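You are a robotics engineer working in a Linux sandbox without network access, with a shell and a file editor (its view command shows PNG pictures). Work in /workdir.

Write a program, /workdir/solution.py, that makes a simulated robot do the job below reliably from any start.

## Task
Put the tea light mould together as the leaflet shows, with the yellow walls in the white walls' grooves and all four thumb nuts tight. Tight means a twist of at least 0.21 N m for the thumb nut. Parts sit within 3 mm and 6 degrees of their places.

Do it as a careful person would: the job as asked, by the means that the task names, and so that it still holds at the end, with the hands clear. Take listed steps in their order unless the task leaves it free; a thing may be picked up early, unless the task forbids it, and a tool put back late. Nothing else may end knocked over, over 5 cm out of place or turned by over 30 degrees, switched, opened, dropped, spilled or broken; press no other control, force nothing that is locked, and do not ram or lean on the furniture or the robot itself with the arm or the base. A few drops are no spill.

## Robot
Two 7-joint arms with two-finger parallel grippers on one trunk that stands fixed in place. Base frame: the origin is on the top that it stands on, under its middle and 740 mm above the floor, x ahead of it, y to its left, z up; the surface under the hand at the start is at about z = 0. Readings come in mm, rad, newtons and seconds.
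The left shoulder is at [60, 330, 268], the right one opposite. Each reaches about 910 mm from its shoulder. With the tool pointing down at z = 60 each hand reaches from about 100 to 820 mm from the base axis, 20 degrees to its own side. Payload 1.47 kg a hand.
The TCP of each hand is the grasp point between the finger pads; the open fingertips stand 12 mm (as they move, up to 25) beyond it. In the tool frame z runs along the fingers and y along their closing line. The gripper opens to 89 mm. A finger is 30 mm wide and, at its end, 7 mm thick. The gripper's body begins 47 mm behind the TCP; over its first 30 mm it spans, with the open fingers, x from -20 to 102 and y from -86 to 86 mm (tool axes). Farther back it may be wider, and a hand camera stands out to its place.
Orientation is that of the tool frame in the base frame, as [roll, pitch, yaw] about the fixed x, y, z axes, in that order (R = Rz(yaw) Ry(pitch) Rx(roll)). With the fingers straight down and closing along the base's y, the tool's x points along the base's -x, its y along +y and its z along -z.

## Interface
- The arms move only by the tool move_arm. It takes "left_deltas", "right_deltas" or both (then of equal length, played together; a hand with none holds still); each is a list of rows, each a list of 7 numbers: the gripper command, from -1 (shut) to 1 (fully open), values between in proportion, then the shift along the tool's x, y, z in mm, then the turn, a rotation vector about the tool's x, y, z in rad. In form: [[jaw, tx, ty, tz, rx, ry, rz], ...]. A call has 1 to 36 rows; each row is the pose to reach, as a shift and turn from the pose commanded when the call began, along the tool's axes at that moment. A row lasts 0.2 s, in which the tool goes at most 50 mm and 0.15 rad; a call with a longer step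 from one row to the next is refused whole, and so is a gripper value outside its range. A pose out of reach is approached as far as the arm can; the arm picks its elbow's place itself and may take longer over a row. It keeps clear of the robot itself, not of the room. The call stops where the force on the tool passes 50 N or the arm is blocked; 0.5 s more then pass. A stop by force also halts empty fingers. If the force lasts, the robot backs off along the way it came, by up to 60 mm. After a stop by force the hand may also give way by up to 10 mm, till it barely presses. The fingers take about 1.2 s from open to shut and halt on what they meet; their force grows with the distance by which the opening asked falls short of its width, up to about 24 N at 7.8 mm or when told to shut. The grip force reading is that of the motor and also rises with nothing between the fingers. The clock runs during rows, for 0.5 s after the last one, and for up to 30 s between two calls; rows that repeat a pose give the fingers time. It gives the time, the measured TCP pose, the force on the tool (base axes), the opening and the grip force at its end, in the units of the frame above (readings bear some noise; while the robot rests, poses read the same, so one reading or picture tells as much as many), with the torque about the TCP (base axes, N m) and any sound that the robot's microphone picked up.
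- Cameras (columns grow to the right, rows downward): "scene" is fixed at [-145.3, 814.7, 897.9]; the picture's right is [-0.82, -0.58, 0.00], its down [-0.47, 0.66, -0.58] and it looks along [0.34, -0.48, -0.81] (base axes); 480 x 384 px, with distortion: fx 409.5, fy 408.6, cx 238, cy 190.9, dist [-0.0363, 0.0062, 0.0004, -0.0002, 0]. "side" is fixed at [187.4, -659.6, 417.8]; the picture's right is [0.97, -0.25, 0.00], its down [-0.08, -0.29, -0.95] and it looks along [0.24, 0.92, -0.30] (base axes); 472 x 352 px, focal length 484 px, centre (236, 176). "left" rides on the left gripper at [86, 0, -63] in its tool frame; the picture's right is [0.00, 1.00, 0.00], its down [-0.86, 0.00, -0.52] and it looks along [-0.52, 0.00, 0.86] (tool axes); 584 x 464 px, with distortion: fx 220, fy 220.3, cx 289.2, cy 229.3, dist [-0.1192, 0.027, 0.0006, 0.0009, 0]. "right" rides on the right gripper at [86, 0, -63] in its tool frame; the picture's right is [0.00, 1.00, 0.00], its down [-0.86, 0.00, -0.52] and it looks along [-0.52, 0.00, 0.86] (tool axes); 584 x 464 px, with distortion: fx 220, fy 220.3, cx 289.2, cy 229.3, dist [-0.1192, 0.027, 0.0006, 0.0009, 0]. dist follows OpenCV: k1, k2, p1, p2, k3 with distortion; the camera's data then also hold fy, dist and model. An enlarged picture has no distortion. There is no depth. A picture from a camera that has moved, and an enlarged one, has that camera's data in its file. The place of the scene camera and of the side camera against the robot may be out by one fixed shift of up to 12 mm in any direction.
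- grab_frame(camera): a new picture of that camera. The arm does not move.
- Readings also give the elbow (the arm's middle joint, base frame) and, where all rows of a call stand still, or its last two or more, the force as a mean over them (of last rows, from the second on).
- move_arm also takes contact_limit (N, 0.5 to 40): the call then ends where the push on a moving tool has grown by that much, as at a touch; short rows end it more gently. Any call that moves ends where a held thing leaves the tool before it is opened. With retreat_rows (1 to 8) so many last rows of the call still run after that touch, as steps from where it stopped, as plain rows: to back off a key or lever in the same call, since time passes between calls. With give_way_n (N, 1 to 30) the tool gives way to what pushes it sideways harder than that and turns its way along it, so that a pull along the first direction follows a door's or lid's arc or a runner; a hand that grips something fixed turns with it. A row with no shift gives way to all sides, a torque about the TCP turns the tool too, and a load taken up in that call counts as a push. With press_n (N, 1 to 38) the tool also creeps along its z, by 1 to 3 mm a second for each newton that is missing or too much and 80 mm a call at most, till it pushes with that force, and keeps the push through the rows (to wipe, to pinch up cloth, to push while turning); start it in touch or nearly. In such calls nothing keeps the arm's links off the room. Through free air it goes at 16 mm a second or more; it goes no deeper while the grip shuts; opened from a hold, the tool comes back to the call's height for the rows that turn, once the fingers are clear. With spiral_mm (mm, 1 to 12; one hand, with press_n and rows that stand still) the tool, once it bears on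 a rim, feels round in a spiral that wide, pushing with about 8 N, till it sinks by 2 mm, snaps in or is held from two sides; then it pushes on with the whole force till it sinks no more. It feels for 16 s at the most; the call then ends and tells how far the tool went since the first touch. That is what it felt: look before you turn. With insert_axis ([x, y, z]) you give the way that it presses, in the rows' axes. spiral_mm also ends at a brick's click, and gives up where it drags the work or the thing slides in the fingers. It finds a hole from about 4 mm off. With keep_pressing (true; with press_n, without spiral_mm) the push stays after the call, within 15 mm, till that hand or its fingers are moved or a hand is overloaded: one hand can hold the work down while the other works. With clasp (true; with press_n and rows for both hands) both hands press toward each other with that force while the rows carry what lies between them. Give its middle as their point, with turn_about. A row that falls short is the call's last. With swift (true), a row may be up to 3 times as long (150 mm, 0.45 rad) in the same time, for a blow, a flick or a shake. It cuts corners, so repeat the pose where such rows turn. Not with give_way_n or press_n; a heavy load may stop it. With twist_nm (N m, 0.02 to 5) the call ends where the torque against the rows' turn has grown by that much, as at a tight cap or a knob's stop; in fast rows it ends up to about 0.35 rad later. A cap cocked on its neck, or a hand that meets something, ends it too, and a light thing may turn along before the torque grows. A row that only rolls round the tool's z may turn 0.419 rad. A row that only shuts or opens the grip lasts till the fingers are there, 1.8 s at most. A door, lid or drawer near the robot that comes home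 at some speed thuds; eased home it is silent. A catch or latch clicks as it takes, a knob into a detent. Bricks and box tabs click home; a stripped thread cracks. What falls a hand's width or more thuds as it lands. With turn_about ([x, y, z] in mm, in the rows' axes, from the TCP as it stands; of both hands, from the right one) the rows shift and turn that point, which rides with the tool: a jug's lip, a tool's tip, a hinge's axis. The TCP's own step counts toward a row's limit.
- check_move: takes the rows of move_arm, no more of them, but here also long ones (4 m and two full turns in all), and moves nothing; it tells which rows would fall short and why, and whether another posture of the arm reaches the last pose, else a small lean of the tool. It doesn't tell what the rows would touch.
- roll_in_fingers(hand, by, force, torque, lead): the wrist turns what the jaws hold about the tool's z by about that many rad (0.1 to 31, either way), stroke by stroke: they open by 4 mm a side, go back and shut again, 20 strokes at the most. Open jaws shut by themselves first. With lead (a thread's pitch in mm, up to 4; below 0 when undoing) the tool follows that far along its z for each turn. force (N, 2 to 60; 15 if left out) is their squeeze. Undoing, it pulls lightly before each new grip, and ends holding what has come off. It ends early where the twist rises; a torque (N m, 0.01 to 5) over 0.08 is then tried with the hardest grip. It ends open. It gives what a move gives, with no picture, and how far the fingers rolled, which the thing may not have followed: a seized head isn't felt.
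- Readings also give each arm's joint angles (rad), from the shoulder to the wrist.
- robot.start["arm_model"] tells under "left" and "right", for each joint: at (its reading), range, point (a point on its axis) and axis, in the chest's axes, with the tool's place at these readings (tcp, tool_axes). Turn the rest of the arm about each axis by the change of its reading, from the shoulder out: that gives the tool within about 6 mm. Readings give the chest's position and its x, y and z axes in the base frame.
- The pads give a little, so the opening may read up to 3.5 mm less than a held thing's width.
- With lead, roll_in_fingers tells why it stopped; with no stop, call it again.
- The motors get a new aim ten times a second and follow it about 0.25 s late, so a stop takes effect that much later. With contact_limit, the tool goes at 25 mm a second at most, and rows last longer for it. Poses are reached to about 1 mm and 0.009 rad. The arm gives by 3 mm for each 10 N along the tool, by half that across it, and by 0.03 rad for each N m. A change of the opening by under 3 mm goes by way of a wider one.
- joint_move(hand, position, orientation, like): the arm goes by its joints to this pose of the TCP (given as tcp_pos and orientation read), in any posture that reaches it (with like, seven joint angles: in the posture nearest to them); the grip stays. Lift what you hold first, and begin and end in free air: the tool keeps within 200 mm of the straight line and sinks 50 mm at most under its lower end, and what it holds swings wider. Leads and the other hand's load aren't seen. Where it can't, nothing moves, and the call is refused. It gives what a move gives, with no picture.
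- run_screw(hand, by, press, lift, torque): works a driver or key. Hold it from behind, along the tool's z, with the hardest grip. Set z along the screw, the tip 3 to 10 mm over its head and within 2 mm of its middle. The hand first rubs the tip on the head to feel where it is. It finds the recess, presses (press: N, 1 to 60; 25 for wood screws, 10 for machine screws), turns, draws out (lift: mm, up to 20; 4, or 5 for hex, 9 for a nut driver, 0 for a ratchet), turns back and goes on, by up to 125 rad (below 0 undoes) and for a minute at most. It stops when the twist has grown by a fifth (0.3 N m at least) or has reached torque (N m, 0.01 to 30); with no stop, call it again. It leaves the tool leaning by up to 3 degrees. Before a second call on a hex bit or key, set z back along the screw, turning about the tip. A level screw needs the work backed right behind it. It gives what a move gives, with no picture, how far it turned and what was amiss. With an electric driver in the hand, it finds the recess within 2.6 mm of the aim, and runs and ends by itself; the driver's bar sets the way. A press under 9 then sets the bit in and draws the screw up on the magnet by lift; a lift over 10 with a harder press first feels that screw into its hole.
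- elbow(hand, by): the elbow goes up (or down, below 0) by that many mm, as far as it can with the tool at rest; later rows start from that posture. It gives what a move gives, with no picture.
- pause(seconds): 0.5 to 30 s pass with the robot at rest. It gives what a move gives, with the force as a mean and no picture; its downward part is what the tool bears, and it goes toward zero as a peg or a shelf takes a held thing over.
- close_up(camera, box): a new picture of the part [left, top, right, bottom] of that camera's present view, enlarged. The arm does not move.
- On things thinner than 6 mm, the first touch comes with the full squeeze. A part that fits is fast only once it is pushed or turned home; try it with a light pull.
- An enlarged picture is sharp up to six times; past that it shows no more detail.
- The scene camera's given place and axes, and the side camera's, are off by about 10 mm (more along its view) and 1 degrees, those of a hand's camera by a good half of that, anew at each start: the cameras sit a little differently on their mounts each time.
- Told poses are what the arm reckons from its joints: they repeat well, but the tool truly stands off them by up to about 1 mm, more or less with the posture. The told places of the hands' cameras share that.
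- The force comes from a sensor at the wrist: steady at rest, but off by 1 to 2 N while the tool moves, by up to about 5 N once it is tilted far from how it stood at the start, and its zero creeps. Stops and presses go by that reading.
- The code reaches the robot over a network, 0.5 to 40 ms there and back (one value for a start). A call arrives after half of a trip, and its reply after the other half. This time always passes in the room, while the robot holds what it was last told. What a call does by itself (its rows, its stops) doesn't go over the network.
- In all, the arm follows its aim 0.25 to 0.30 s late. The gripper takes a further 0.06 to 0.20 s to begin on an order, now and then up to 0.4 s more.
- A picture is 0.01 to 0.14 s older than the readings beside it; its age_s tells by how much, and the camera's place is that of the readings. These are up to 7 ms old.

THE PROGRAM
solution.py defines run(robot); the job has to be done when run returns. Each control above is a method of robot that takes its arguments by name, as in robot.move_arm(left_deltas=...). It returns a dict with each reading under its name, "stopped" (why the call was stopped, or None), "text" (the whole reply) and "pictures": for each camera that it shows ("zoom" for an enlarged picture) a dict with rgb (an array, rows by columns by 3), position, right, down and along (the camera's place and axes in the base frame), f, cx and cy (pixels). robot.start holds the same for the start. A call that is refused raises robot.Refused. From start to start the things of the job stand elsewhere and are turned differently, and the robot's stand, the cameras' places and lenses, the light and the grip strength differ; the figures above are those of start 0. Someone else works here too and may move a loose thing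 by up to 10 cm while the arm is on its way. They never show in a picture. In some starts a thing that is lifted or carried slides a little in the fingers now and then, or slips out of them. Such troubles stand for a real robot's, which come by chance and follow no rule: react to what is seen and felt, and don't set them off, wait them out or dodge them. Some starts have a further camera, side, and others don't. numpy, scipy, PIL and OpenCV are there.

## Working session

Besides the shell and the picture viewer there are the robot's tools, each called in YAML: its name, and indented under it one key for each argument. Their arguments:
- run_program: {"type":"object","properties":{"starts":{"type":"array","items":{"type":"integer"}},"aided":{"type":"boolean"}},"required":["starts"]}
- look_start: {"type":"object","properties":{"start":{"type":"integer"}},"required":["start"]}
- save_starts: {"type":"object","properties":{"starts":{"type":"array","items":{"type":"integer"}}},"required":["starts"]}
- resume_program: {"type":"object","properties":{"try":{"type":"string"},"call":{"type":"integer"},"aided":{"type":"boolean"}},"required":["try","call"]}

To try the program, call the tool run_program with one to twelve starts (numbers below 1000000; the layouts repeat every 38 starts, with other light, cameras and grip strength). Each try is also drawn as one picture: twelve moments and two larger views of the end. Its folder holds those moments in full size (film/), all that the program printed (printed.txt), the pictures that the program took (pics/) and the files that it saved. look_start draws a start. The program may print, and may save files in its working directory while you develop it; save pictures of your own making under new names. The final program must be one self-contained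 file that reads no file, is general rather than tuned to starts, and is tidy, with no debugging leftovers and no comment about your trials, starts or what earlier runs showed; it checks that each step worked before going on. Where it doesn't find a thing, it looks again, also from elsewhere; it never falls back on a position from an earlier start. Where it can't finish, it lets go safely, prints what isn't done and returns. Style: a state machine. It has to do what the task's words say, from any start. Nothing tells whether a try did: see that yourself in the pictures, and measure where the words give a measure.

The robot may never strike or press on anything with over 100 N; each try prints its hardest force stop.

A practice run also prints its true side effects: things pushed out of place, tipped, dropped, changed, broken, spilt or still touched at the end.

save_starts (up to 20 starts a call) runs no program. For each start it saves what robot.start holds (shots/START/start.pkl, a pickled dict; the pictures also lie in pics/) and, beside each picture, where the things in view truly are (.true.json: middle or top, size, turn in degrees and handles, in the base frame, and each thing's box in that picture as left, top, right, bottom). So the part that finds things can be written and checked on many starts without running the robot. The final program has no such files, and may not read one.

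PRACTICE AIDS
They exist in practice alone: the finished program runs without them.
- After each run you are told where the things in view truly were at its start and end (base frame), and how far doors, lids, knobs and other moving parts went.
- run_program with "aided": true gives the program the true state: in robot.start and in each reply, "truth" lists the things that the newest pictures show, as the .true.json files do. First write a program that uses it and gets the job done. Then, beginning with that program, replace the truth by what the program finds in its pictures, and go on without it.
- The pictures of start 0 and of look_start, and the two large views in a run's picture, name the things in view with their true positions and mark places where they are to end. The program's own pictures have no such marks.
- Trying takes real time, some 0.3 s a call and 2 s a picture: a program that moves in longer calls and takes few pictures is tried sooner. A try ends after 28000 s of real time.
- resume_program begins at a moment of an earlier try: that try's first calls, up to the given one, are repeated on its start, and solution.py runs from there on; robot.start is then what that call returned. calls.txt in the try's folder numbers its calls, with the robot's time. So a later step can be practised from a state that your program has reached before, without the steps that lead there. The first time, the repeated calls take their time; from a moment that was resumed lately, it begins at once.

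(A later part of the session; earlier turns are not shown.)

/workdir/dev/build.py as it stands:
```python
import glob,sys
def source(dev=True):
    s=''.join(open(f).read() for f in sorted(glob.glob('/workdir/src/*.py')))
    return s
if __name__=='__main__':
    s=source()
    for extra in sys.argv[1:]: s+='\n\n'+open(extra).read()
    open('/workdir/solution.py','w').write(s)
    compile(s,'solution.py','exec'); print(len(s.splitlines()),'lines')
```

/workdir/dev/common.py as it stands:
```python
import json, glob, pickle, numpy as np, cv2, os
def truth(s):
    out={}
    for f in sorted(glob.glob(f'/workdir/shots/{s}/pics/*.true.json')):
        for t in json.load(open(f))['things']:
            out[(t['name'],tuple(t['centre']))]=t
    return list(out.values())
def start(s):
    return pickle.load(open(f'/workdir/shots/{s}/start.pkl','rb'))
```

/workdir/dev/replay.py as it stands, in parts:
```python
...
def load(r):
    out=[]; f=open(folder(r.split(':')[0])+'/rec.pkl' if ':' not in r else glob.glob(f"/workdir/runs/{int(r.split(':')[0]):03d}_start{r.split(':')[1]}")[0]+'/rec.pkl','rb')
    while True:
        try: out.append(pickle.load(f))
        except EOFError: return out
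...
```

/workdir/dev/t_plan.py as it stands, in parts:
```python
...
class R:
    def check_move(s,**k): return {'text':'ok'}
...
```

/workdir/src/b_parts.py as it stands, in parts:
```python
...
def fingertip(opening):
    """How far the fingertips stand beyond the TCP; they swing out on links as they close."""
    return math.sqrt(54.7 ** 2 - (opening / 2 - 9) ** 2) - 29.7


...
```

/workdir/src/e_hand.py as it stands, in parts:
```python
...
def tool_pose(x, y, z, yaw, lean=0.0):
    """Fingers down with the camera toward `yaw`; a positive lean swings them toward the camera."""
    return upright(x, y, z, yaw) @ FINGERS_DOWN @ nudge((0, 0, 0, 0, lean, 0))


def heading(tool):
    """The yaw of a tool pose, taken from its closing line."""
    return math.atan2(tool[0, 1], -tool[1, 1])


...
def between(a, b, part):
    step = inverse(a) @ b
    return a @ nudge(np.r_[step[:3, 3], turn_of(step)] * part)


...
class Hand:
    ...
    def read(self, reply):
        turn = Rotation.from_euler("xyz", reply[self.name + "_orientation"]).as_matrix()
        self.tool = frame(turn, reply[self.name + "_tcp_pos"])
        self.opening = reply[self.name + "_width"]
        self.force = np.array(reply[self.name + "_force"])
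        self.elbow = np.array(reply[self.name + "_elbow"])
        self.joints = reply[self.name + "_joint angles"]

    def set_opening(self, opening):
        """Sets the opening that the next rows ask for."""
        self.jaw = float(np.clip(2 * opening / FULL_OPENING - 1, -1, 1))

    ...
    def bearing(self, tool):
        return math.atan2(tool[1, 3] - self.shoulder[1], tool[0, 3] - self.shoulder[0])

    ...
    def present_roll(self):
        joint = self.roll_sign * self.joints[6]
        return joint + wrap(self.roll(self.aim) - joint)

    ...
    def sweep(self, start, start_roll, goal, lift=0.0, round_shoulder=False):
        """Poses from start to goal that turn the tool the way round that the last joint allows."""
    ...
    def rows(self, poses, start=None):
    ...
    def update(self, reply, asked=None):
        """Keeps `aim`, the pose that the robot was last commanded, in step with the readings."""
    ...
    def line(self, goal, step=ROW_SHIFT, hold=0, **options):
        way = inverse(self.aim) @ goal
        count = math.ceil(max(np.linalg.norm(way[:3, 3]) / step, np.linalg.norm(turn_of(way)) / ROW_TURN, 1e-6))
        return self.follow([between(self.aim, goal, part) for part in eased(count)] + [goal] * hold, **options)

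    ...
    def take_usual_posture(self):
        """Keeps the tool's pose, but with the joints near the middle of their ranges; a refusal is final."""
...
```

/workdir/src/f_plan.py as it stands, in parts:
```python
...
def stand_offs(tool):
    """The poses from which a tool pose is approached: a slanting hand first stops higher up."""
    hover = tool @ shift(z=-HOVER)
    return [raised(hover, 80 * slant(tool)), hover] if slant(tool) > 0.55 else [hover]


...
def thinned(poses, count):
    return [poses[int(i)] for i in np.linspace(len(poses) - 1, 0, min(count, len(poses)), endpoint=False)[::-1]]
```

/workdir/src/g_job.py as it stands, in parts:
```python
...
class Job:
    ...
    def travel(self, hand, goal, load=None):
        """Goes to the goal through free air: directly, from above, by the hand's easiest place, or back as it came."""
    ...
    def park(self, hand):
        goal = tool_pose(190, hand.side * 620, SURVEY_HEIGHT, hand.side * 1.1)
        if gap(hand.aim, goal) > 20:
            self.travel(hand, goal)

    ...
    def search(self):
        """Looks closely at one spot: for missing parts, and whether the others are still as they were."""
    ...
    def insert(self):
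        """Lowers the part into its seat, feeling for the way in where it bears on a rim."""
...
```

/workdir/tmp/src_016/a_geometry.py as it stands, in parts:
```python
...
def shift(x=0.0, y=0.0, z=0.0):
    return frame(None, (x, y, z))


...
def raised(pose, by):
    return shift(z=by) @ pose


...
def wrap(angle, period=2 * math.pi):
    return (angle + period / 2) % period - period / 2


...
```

```bash
cd /workdir; for s in 98 96; do echo == $s; python3 dev/tr.py 20:$s | tail -22 | cut -c1-170; done; echo == 70; python3 dev/tr.py 20:70 | cut -c1-200 | head -40
```

```text
== 98
n301 t397 cpu7.0 choose left N(327,-171,8) -> 1 [292. -81.  97.] cost 1.2 lean 0.00 open 43
n323 t432 cpu0.0 insert -> tighten h 6.1
n330 t464 cpu3.2 choose right N(536,-275,8) -> 3 [216. -88.  96.] cost 1.7 lean 0.00 open 43
n352 t493 cpu0.0 insert -> tighten h 6.3
n360 t530 cpu15.9 choose -> rethink
n401 t535 cpu0.0 rethink -> survey
n401 t535 cpu2.2 survey -> choose C#0(244,41,30) C#1(249,-27,30) L#1(208,4,41) L#0(284,10,41) S#0(240,84,41) S#1(252,-70,41) B#0(239,99,65) B#1(253,-85,65) N#1T(291,-82,8
n417 t564 cpu1.1 search -> choose  missing [0, 0, 0, 0, 0] scenery 3 rest 1
n436 t592 cpu0.9 search -> choose  missing [0, 0, 0, 0, 0] scenery 3 rest 1
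n453 t610 cpu1.9 choose left N(155,-213,8) -> 0 [201.  96.  97.] cost 31.3 lean 0.00 open 37
n494 t645 cpu0.0 insert -> tighten h 5.9
n501 t676 cpu10.2 choose -> rethink
n559 t688 cpu0.0 rethink -> survey
n559 t688 cpu2.0 survey -> choose N#0T(201,96,82) missing [0, 0, 0, 0, 0] scenery 3 rest 1
n575 t705 cpu0.8 search -> choose  missing [0, 0, 0, 0, 0] scenery 3 rest 1
n594 t732 cpu10.8 choose -> rethink
n659 t732 cpu0.0 rethink -> survey
n659 t732 cpu2.2 survey -> choose  missing [0, 0, 0, 0, 0] scenery 3 rest 1
n677 t762 cpu0.9 search -> choose  missing [0, 0, 0, 0, 0] scenery 3 rest 1
n696 t788 cpu11.0 choose -> rethink
n761 t788 cpu0.0 rethink -> finish
n761 t788 cpu0.0 finish -> None
== 96
n282 t384 cpu8.8 choose left N(412,-62,8) -> 1 [303. -96.  96.] cost 1.2 lean 0.00 open 43
n304 t421 cpu0.0 insert -> tighten h 6.7
n312 t460 cpu5.7 choose right N(228,-182,8) -> 3 [227. -95.  96.] cost 3.0 lean 0.00 open 43
n336 t494 cpu0.0 insert -> tighten h 6.4
n343 t525 cpu8.3 choose right N(41,-190,8) -> None [284. 239.  29.] cost 7.2 lean -0.26 open 43
n382 t566 cpu3.5 choose right N(279,241,8) -> 2 [302.  89.  96.] cost 1.2 lean 0.00 open 43
n402 t589 cpu0.0 insert -> tighten h 6.6
n410 t633 cpu7.0 choose -> rethink
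n440 t639 cpu0.0 rethink -> survey
n440 t639 cpu4.9 survey -> choose C#1(264,-37,29) C#0(263,31,30) L#0(302,-3,40) L#1(226,-3,40) S#0(263,74,40) S#1(264,-80,40) B#0(263,89,64) B#1(264,-95,64) N#1T(302,-95,
n456 t660 cpu0.8 search -> choose  missing [0, 0, 0, 0, 0] scenery 3 rest 1
n475 t692 cpu7.8 choose -> rethink
n505 t697 cpu0.0 rethink -> survey
n505 t697 cpu7.3 survey -> choose  missing [0, 0, 0, 0, 0] scenery 3 rest 1
n521 t718 cpu0.8 search -> choose  missing [0, 0, 0, 0, 0] scenery 3 rest 1
n540 t753 cpu7.5 choose -> rethink
n570 t757 cpu0.0 rethink -> survey
n570 t757 cpu7.1 survey -> choose  missing [0, 0, 0, 0, 0] scenery 3 rest 1
n586 t779 cpu0.9 search -> choose  missing [0, 0, 0, 0, 0] scenery 3 rest 1
n605 t813 cpu7.9 choose -> rethink
n635 t818 cpu0.0 rethink -> finish
n635 t818 cpu0.0 finish -> None
== 70
n0 t0 cpu17.1 survey -> choose C(470,-214,10) C(231,-367,10) L(437,87,20) L(206,252,20) S(304,387,20) S(516,368,20) B(216,-142,16) B(172,-202,16) N(432,-152,8) N(427,-89,8) N(343,-275,8) N(318,-351,8)
n36 t48 cpu5.8 choose right C(470,-214,10) -> 1 [287.  14.  47.] cost 3.8 lean 0.00 open 56
n66 t108 cpu0.0 grasp -> EXC Setback('the C is no longer between the fingers')
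n70 t112 cpu4.8 search -> choose C(551,-251,10) missing [0, 0, 0, 0, 0] scenery 3 rest 1
n89 t139 cpu4.2 choose right C(551,-251,10) -> 1 [288.  15.  47.] cost 0.9 lean -0.00 open 56
n111 t174 cpu0.0 insert -> release h -1.0
n116 t181 cpu2.2 choose right C(231,-367,10) -> 0 [220.  25.  50.] cost 7.6 lean -0.25 open 56
n118 t181 cpu0.1 approach -> EXC Setback('the C is not where it was')
n124 t191 cpu4.5 search -> choose C#1(288,15,29) missing [0, 0, 0, 0, 0] scenery 3 rest 1
n141 t211 cpu3.1 choose right C(232,-367,10) -> 0 [220.  25.  50.] cost 11.6 lean -0.25 open 56
n143 t211 cpu0.1 approach -> EXC Setback('the C is not where it was')
n149 t226 cpu4.4 search -> choose  missing [1, 0, 0, 0, 0] scenery 3 rest 1
n166 t245 cpu4.0 search -> choose  missing [1, 0, 0, 0, 0] scenery 3 rest 1
n183 t266 cpu5.7 search -> choose  missing [1, 0, 0, 0, 0] scenery 3 rest 1
n202 t296 cpu3.7 search -> choose  missing [1, 0, 0, 0, 0] scenery 3 rest 1
n221 t327 cpu4.4 search -> choose  missing [1, 0, 0, 0, 0] scenery 3 rest 1
n240 t355 cpu4.8 search -> choose  missing [1, 0, 0, 0, 0] scenery 3 rest 1
n257 t376 cpu4.2 search -> choose  missing [1, 0, 0, 0, 0] scenery 3 rest 1
n274 t398 cpu2.1 search -> choose  missing [1, 0, 0, 0, 0] scenery 3 rest 1
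n291 t419 cpu1.9 search -> choose  missing [1, 0, 0, 0, 0] scenery 3 rest 1
n308 t437 cpu0.0 choose -> rethink
n308 t437 cpu0.0 rethink -> survey
n308 t437 cpu1.5 survey -> choose  missing [1, 0, 0, 0, 0] scenery 3 rest 1
n324 t455 cpu4.1 search -> choose  missing [1, 0, 0, 0, 0] scenery 3 rest 1
n343 t481 cpu4.1 search -> choose  missing [1, 0, 0, 0, 0] scenery 3 rest 1
n360 t501 cpu4.4 search -> choose  missing [1, 0, 0, 0, 0] scenery 3 rest 1
n379 t533 cpu3.8 search -> choose  missing [1, 0, 0, 0, 0] scenery 3 rest 1
n414 t550 cpu4.1 search -> choose  missing [1, 0, 0, 0, 0] scenery 3 rest 1
n431 t571 cpu4.4 search -> choose  missing [1, 0, 0, 0, 0] scenery 3 rest 1
n448 t592 cpu2.2 search -> choose  missing [1, 0, 0, 0, 0] scenery 3 rest 1
n465 t613 cpu2.5 search -> choose  missing [1, 0, 0, 0, 0] scenery 3 rest 1
n482 t632 cpu0.0 choose -> rethink
n482 t632 cpu0.0 rethink -> survey
n482 t632 cpu1.6 survey -> choose  missing [1, 0, 0, 0, 0] scenery 3 rest 1
n498 t645 cpu4.0 search -> choose  missing [1, 0, 0, 0, 0] scenery 3 rest 1
n517 t670 cpu4.2 search -> choose  missing [1, 0, 0, 0, 0] scenery 3 rest 1
n534 t692 cpu4.3 search -> choose  missing [1, 0, 0, 0, 0] scenery 3 rest 1
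n553 t723 cpu5.5 search -> choose  missing [1, 0, 0, 0, 0] scenery 3 rest 1
n570 t744 cpu4.0 search -> choose  missing [1, 0, 0, 0, 0] scenery 3 rest 1
n587 t766 cpu4.9 search -> choose  missing [1, 0, 0, 0, 0] scenery 3 rest 1
```

```bash
cd /workdir && python3 - <<'E'
import sys,re,collections; sys.path.insert(0,'dev')
import replay
for R,a,b in(('20:98',361,401),('20:98',502,559),('20:96',411,440)):
    c=replay.load(R); cnt=collections.Counter()
    for n in range(a,b+1):
        nm,kw,rep=c[n]
        if nm=='check_move':
            t=rep if isinstance(rep,str) else rep['text']; k=list(kw)[0]
            cnt[k[0]+str(len(kw[k]))+' '+re.sub(r'[\d.]+ mm and [\d.]+ rad','#',t)[:330]]+=1
    print(R); [print('  ',v,k) for k,v in cnt.most_common(4)]
E
python3 dev/snap.py 20:70 121,132,136,146 4 480
```

```text
20:98
   9 r12 right hand would fall short: row 12 (row 12: the arm would meet the robot's body; short by #; no clear posture reaches the last pose from here)
   6 l12 left hand would fall short: row 11, 12 (row 11: the arm would meet the other arm; short by #; no clear posture reaches the last pose from here; it does with the tool turned by [-0.262, -0.07, 0.0] rad about the base axes)
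   6 l12 left hand would fall short: row 11, 12 (row 11: the arm would meet the other arm; short by #; no clear posture reaches the last pose from here; it does with the tool turned by [-0.227, -0.122, 0.0] rad about the base axes)
   6 l12 left hand would fall short: row 11, 12 (row 11: the arm would meet the other arm; short by #; no clear posture reaches the last pose from here; it does with the tool turned by [-0.262, 0.0, 0.0] rad about the base axes)
20:98
   15 r12 every row is in reach
   12 r31 right hand would fall short: row 13, 14, 15, 16, 17, 18, 19, 20, 21, 22, 23, 24, 25, 26, 27, 28, 29, 30, 31 (row 13: the arm would meet the robot's body; short by #; another posture of the arm reaches the last pose)
   10 r10 every row is in reach
   6 r29 right hand would fall short: row 11, 12 (row 11: the arm would meet the robot's body; short by #; another posture of the arm reaches the last pose)
20:96
   6 l12 left hand would fall short: row 11, 12 (row 11: the arm would meet the other arm; short by #; no clear posture reaches the last pose from here; it does with the tool turned by [-0.244, -0.07, 0.0] rad about the base axes)
   6 l12 left hand would fall short: row 11, 12 (row 11: the arm would meet the other arm; short by #; no clear posture reaches the last pose from here; it does with the tool turned by [-0.227, -0.122, 0.0] rad about the base axes)
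   6 l12 left hand would fall short: row 11, 12 (row 11: the arm would meet the other arm; short by #; no clear posture reaches the last pose from here; it does with the tool turned by [-0.192, -0.192, 0.0] rad about the base axes)
   2 l12 left hand would fall short: row 11, 12 (row 11: the arm would meet the other arm; short by #; no clear posture reaches the last pose from here; it does with the tool turned by [0.14, 0.227, 0.0] rad about the base axes)Traceback (most recent call last):
  File "/workdir/dev/snap.py", line 43, in <module>
    mont(ims,'/workdir/tmp/a.png',int(sys.argv[3]) if len(sys.argv)>3 else 2,int(sys.argv[4]) if len(sys.argv)>4 else 700)
    ~~~~^^^^^^^^^^^^^^^^^^^^^^^^^^^^^^^^^^^^^^^^^^^^^^^^^^^^^^^^^^^^^^^^^^^^^^^^^^^^^^^^^^^^^^^^^^^^^^^^^^^^^^^^^^^^^^^^^^
  File "/workdir/dev/mont.py", line 12, in mont
    cv2.imwrite(out,np.vstack([np.hstack(o[i:i+cols]) for i in range(0,len(o),cols)]))
                    ~~~~~~~~~^^^^^^^^^^^^^^^^^^^^^^^^^^^^^^^^^^^^^^^^^^^^^^^^^^^^^^^^
    return _nx.concatenate(arrs, 0, dtype=dtype, casting=casting)
           ~~~~~~~~~~~~~~~^^^^^^^^^^^^^^^^^^^^^^^^^^^^^^^^^^^^^^^
ValueError: need at least one array to concatenate
```

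View /workdir/tmp/a.png

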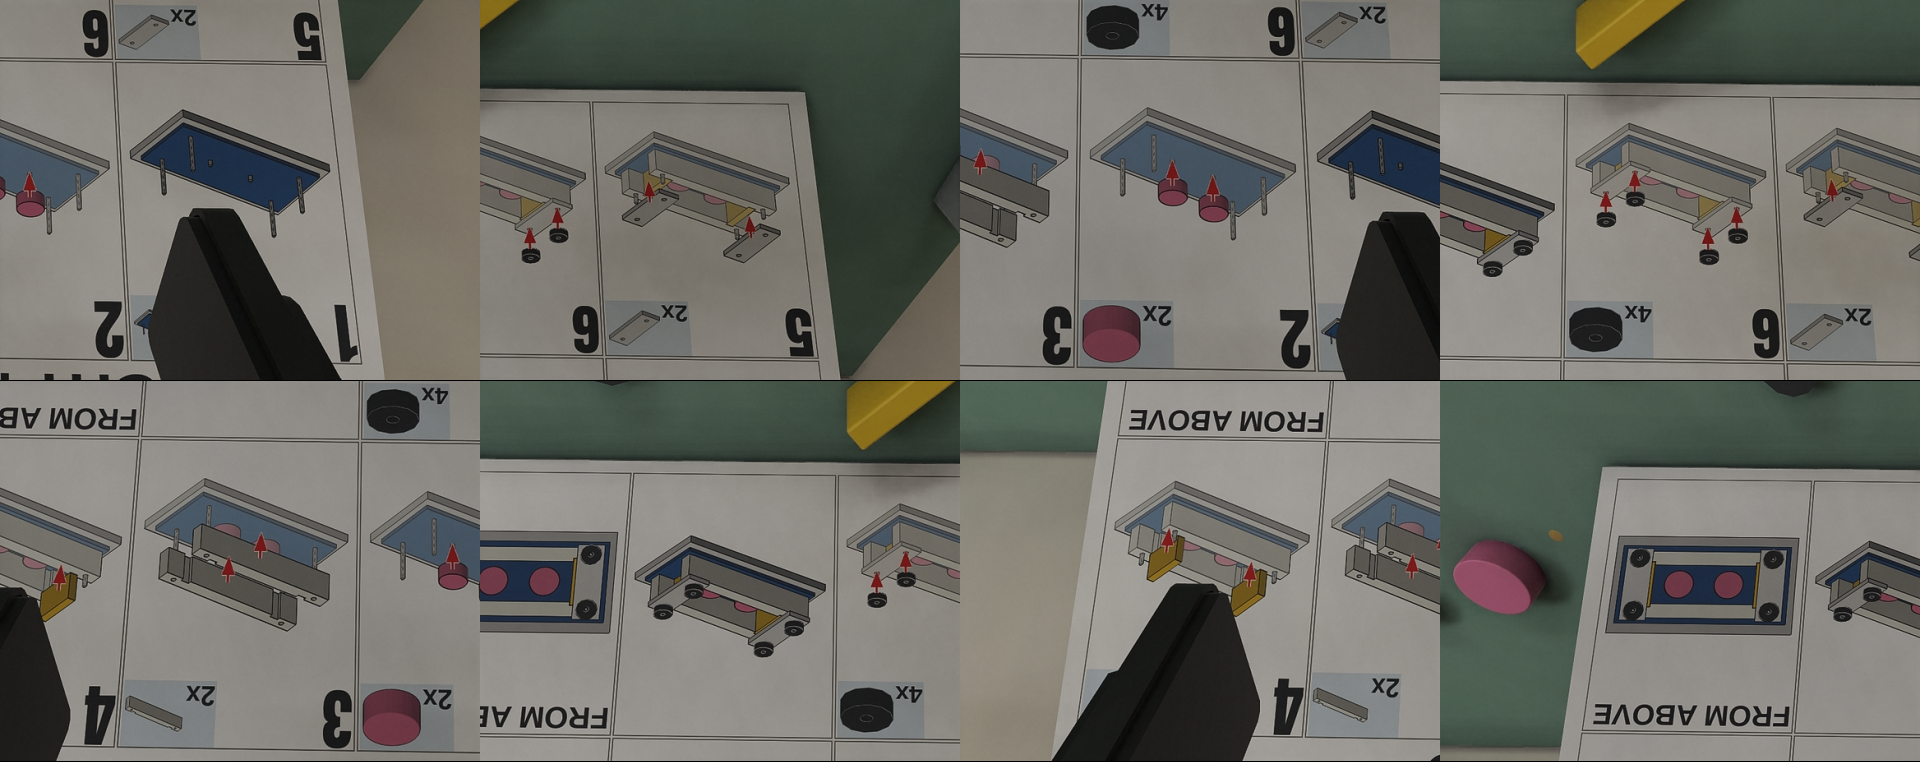

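```bash
cd /workdir && python3 dev/tr.py 20:88 | tail -22 | head -9 | cut -c1-150; python3 - <<'E'
import sys,re,collections; sys.path.insert(0,'dev')
import replay
def show(R,a,b):
    c=replay.load(R)
    for n in range(a,b+1):
        nm,kw,rep=c[n]
        if nm in('move_arm','elbow','roll_in_fingers') and 'right_deltas' not in kw: print(R,n,nm[:5],rep['left_tcp_pos'],rep['left_orientation'][2],rep['left_joint angles'],rep['left_elbow'],rep['text'].split('\n')[-1][:110] if 'chest' not in rep['text'].split('\n')[-1] else '')
        elif nm=='check_move': print(n,rep['text'][:200])
tr=open('runs/020_start88/trace.txt').read(); n=int(re.search(r'n(\d+) \S+ \S+ insert -> EXC Setback\(.the thumb',tr).group(1))
show('20:88',n-9,n+5); show('16:50',528,552)
E
python3 dev/snap.py 20:70 119-149 4 480
```

```text
n264 t333 cpu7.9 choose left N(322,262,8) -> 1 [280. 337.  97.] cost 1.2 lean 0.00 open 43
n284 t359 cpu0.0 insert -> tighten h 6.6
n292 t394 cpu4.2 choose left N(354,385,8) -> 2 [268. 520.  96.] cost 1.3 lean 0.00 open 43
n312 t416 cpu0.0 insert -> tighten h 6.7
n320 t450 cpu2.4 choose left N(410,301,8) -> 0 [191. 515.  96.] cost 1.6 lean 0.00 open 43
n340 t474 cpu0.0 insert -> tighten h 6.5
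n347 t505 cpu0.6 choose left N(397,-31,8) -> 3 [204. 330.  96.] cost 16.8 lean 0.00 open 43
n367 t526 cpu0.0 insert -> EXC Setback('the N stopped 33.3 mm over its seat') h 33.3
n369 t528 cpu1.0 reconsider -> EXC Setback('no place for the N') left N(204,331,239) -> 3 [204. 330.  96.] cost 16.8 lean 0.00 open 43
20:88 358 move_ [397.6, -31.3, 134.0] 0.525 [-0.052, 0.312, 0.922, 2.077, -0.318, 0.895, 1.574] [181.9, 294.0, 536.9] 
359 every row is in reach
20:88 360 move_ [204.7, 330.8, 133.4] 0.587 [-0.215, -1.45, 0.251, 3.163, 0.251, 1.429, 0.367] [-215.0, 257.1, 354.1] 
20:88 363 move_ [205.1, 331.6, 133.8] 0.597 [-0.22, -1.443, 0.251, 3.161, 0.251, 1.424, 0.372] [-214.0, 254.8, 355.0] 
20:88 364 move_ [205.3, 331.7, 130.6] 0.597 [-0.342, -1.482, 0.394, 3.159, 0.396, 1.463, 0.248] [-204.3, 215.0, 342.0] 
20:88 367 move_ [205.2, 331.7, 130.6] 0.597 [-0.34, -1.482, 0.396, 3.159, 0.396, 1.463, 0.248] [-204.3, 215.0, 342.0] 
20:88 368 move_ [205.2, 332.0, 129.5] 0.588 [-0.36, -1.487, 0.419, 3.161, 0.419, 1.468, 0.222] [-202.1, 209.0, 340.2] 
20:88 370 move_ [205.2, 331.9, 129.5] 0.588 [-0.36, -1.487, 0.419, 3.161, 0.419, 1.468, 0.222] [-202.1, 209.0, 340.2] 
20:88 371 move_ [205.1, 331.9, 133.7] 0.588 [-0.367, -1.489, 0.41, 3.15, 0.41, 1.48, 0.218] [-202.0, 207.0, 340.0] 
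372 every row is in reach
528 every row is in reach
16:50 529 move_ [206.2, 330.8, 133.2] 0.061 [0.211, -1.44, -0.251, 3.161, -0.258, 1.419, 0.279] [-215.0, 403.1, 357.0] 
16:50 532 move_ [206.4, 330.9, 133.2] 0.066 [0.22, -1.449, -0.276, 3.161, -0.276, 1.424, 0.293] [-214.7, 406.0, 354.1] 
16:50 533 move_ [206.7, 331.9, 112.4] 0.066 [0.646, -1.709, -0.813, 3.161, -0.815, 1.689, 0.726] [-153.0, 538.0, 264.1] 
16:50 536 move_ [206.4, 331.8, 108.6] 0.066 [0.702, -1.784, -0.89, 3.159, -0.89, 1.766, 0.78] [-137.8, 549.9, 238.0] 
16:50 537 move_ [206.3, 331.9, 104.4] 0.066 [0.78, -1.899, -0.977, 3.154, -0.977, 1.887, 0.857] [-113.2, 562.9, 200.9] stopped in row 6 (left hand): the force on the tool changed by as much as was asked; the commanded pose now li
16:50 538 move_ [205.8, 331.2, 101.7] 0.071 [0.777, -1.869, -0.988, 3.156, -0.981, 1.866, 0.86] [-115.0, 563.9, 209.0] stopped in row 4 (left hand): it sank and bears again, or is held from two sides; the commanded pose is now th
16:50 539 move_ [205.8, 331.2, 101.7] 0.071 [0.777, -1.869, -0.988, 3.156, -0.981, 1.866, 0.86] [-114.9, 562.9, 209.0] 
16:50 540 move_ [205.6, 331.0, 197.1] 0.071 [1.004, -1.677, -0.578, 2.904, -0.602, 1.878, 0.939] [-75.1, 595.0, 280.9] 
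542 every row is in reach
543 every row is in reach
16:50 544 move_ [205.6, 331.8, 196.9] 0.066 [0.998, -1.686, -0.574, 2.906, -0.604, 1.881, 0.932] [-76.1, 594.2, 277.9] 
16:50 545 elbow [204.6, 331.7, 197.1] 0.066 [0.244, -1.388, -0.18, 2.969, -0.18, 1.559, 0.279] [-207.9, 406.9, 372.0] 
16:50 548 move_ [204.9, 331.6, 147.0] 0.066 [0.201, -1.435, -0.22, 3.121, -0.22, 1.454, 0.264] [-214.8, 398.1, 359.0] 
16:50 549 move_ [205.5, 331.3, 102.5] 0.066 [0.766, -1.871, -0.977, 3.159, -0.974, 1.862, 0.846] [-118.0, 561.9, 208.9] 
16:50 550 roll_ [205.0, 331.0, 99.4] -2.028 [0.827, -1.939, -1.023, 3.156, -1.025, 1.941, -1.189] [-99.1, 569.0, 188.0] strokes: 7
16:50 551 move_ [204.8, 330.0, 99.3] 0.068 [0.794, -1.93, -1.025, 3.159, -1.014, 1.918, 0.881] [-107.0, 564.0, 190.9] 
16:50 552 roll_ [205.1, 331.5, 95.6] -2.035 [0.836, -2.007, -1.075, 3.161, -1.073, 2.002, -1.182] [-91.1, 566.0, 167.1] strokes: 7
```

View /workdir/tmp/a.png

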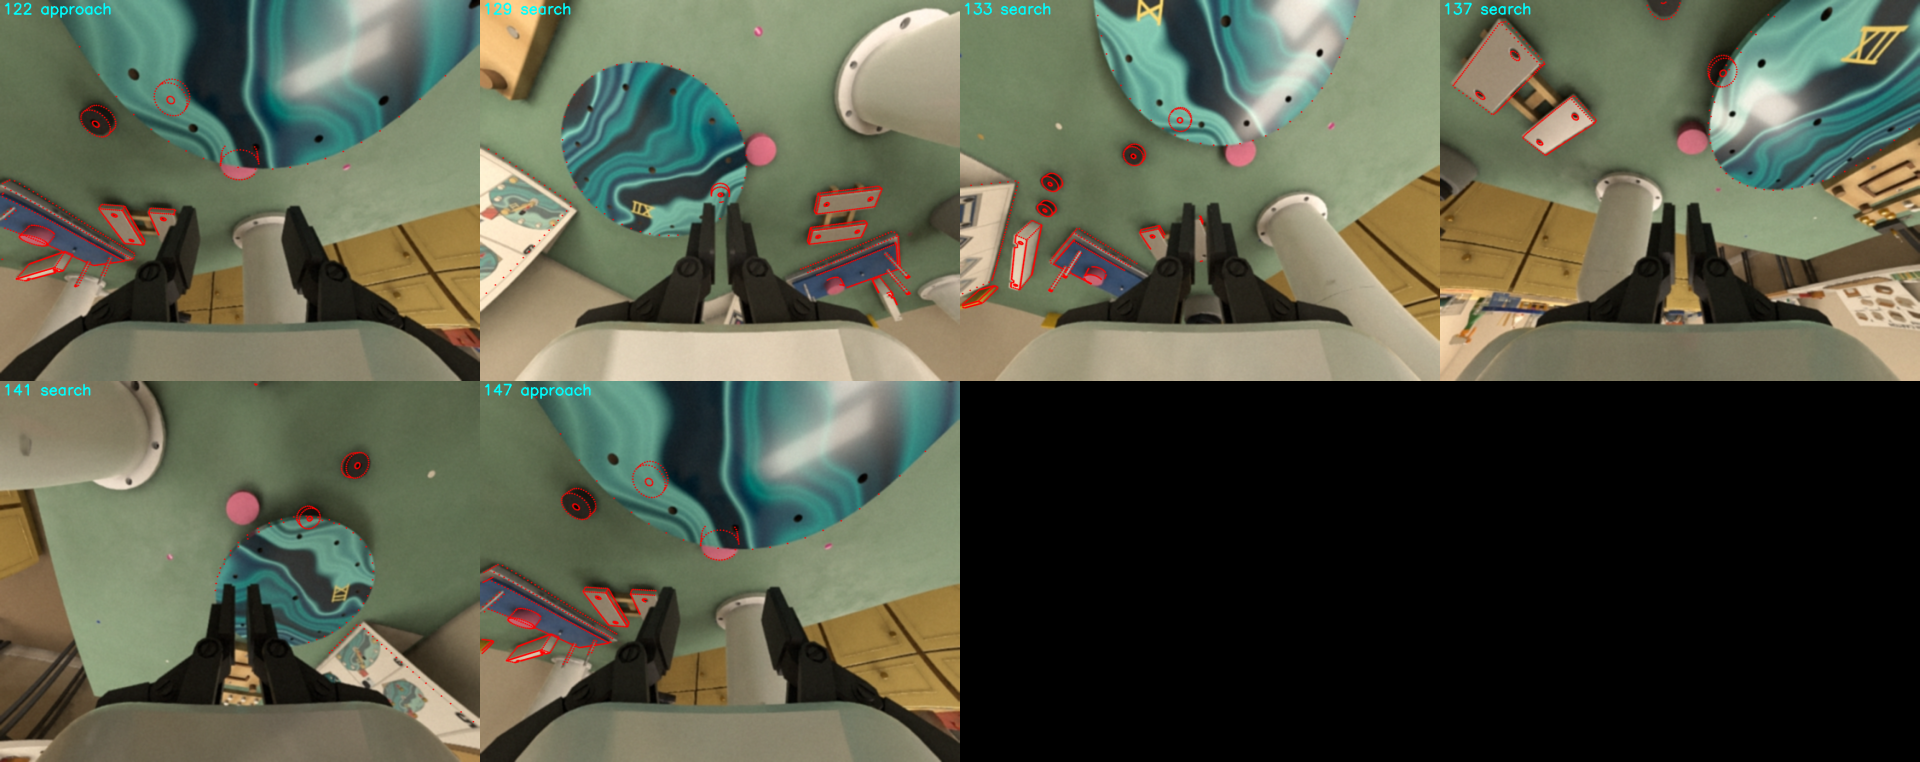

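```bash
cd /workdir && python3 - <<'E'
import sys; sys.path.insert(0,'dev')
from common import *
keys={round(float(start(s)['pictures']['left']['f']),3):i for i,s in enumerate((12,0,1,2,3,4,5,6))}
print(keys)
open('dev/probe.py','w').write('KEYS=%r\n'%keys+'''
import pickle,re
def run(robot):
    i=KEYS[round(float(robot.start['pictures']['left']['f']),3)]
    job=Job(robot); L,R=job.hands
    for h in job.hands: h.line(raised(h.aim,380-h.aim[2,3]))
    def chk(h,poses):
        try: return robot.check_move(**{h.name+'_deltas':h.rows(poses)})['text']
        except robot.Refused as e: return 'REFUSED '+str(e)
    def st(h,l): print(l,h.tool[:3,3].round(),round(heading(h.tool),2),h.joints,h.elbow)
    if i==0:
        job.park(R); L.set_opening(40)
        for yaw in (0.6,):
            job.travel(L,tool_pose(397,-31,134,.5)); job.travel(L,tool_pose(204,331,134,yaw)); st(L,'hover')
            g=tool_pose(204,331,100,yaw); print(chk(L,[g])); print(chk(L,[between(L.aim,g,k/10) for k in range(1,11)]))
            L.line(tool_pose(204,331,260,yaw)); st(L,'up')
            L.update(robot.elbow(hand='left',by=200),L.aim); st(L,'raised')
            L.update(robot.elbow(hand='left',by=-60),L.aim); st(L,'lowered'); print(chk(L,[g]))
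            for like in ([0.6,-1.2,-0.7,2.7,-0.5,1.6,0.8],):
                rep=robot.joint_move(hand='left',position=L.aim[:3,3].tolist(),orientation=Rotation.from_matrix(L.aim[:3,:3]).as_euler('xyz').tolist(),like=like)
                print(rep['text'][-200:]); L.update(rep,L.aim); st(L,'joint'); print(chk(L,[g]))
            L.line(g,step=15); st(L,'down'); L.line(tool_pose(204,331,260,yaw)); st(L,'up')
            job.travel(L,tool_pose(300,247,380,0)); st(L,'mid')
            rep=robot.joint_move(hand='left',position=L.aim[:3,3].tolist(),orientation=Rotation.from_matrix(L.aim[:3,:3]).as_euler('xyz').tolist(),like=[1.4,.4,-1.1,2.2,-2.6,-.8,2.5])
            L.update(rep,L.aim); st(L,'flipped'); print(L.take_usual_posture()); st(L,'usual')
        return
    xy,h={1:((146,-380),R),2:((143,-201),R),3:((155,-213),R),4:((160,-330),R),5:((143,-201),L),6:((129,-138),R),7:((190,-330),R)}[i]
    job.park(L if h is R else R); h.set_opening(43); job.travel(h,tool_pose(340,h.side*247,300,0.0)); out={}
    for k in range(24):
        for lean in (-.52,-.26,0,.26,.52,.8,1.18):
            b=h.bearing(shift(*xy)); yaw=b+wrap(k*math.pi/12+.01)
            tips=tool_pose(*xy,2+15*abs(math.sin(lean)),yaw,lean)@shift(z=4*abs(lean)); tool=tips@shift(z=-fingertip(27))
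            stops=stand_offs(tool); way=thinned(h.sweep(h.aim,h.present_roll(),stops[0],round_shoulder=True),11)+stops[1:]+[tool]
            t=chk(h,way+[raised(tool,105)]); out[k,lean]=(tool,len(way),t)
    pickle.dump((xy,h.name,out),open('probe.pkl','wb'))
''')
E
python3 dev/build.py dev/probe.py
```

```text
{220.0: 7}
2417 lines
```

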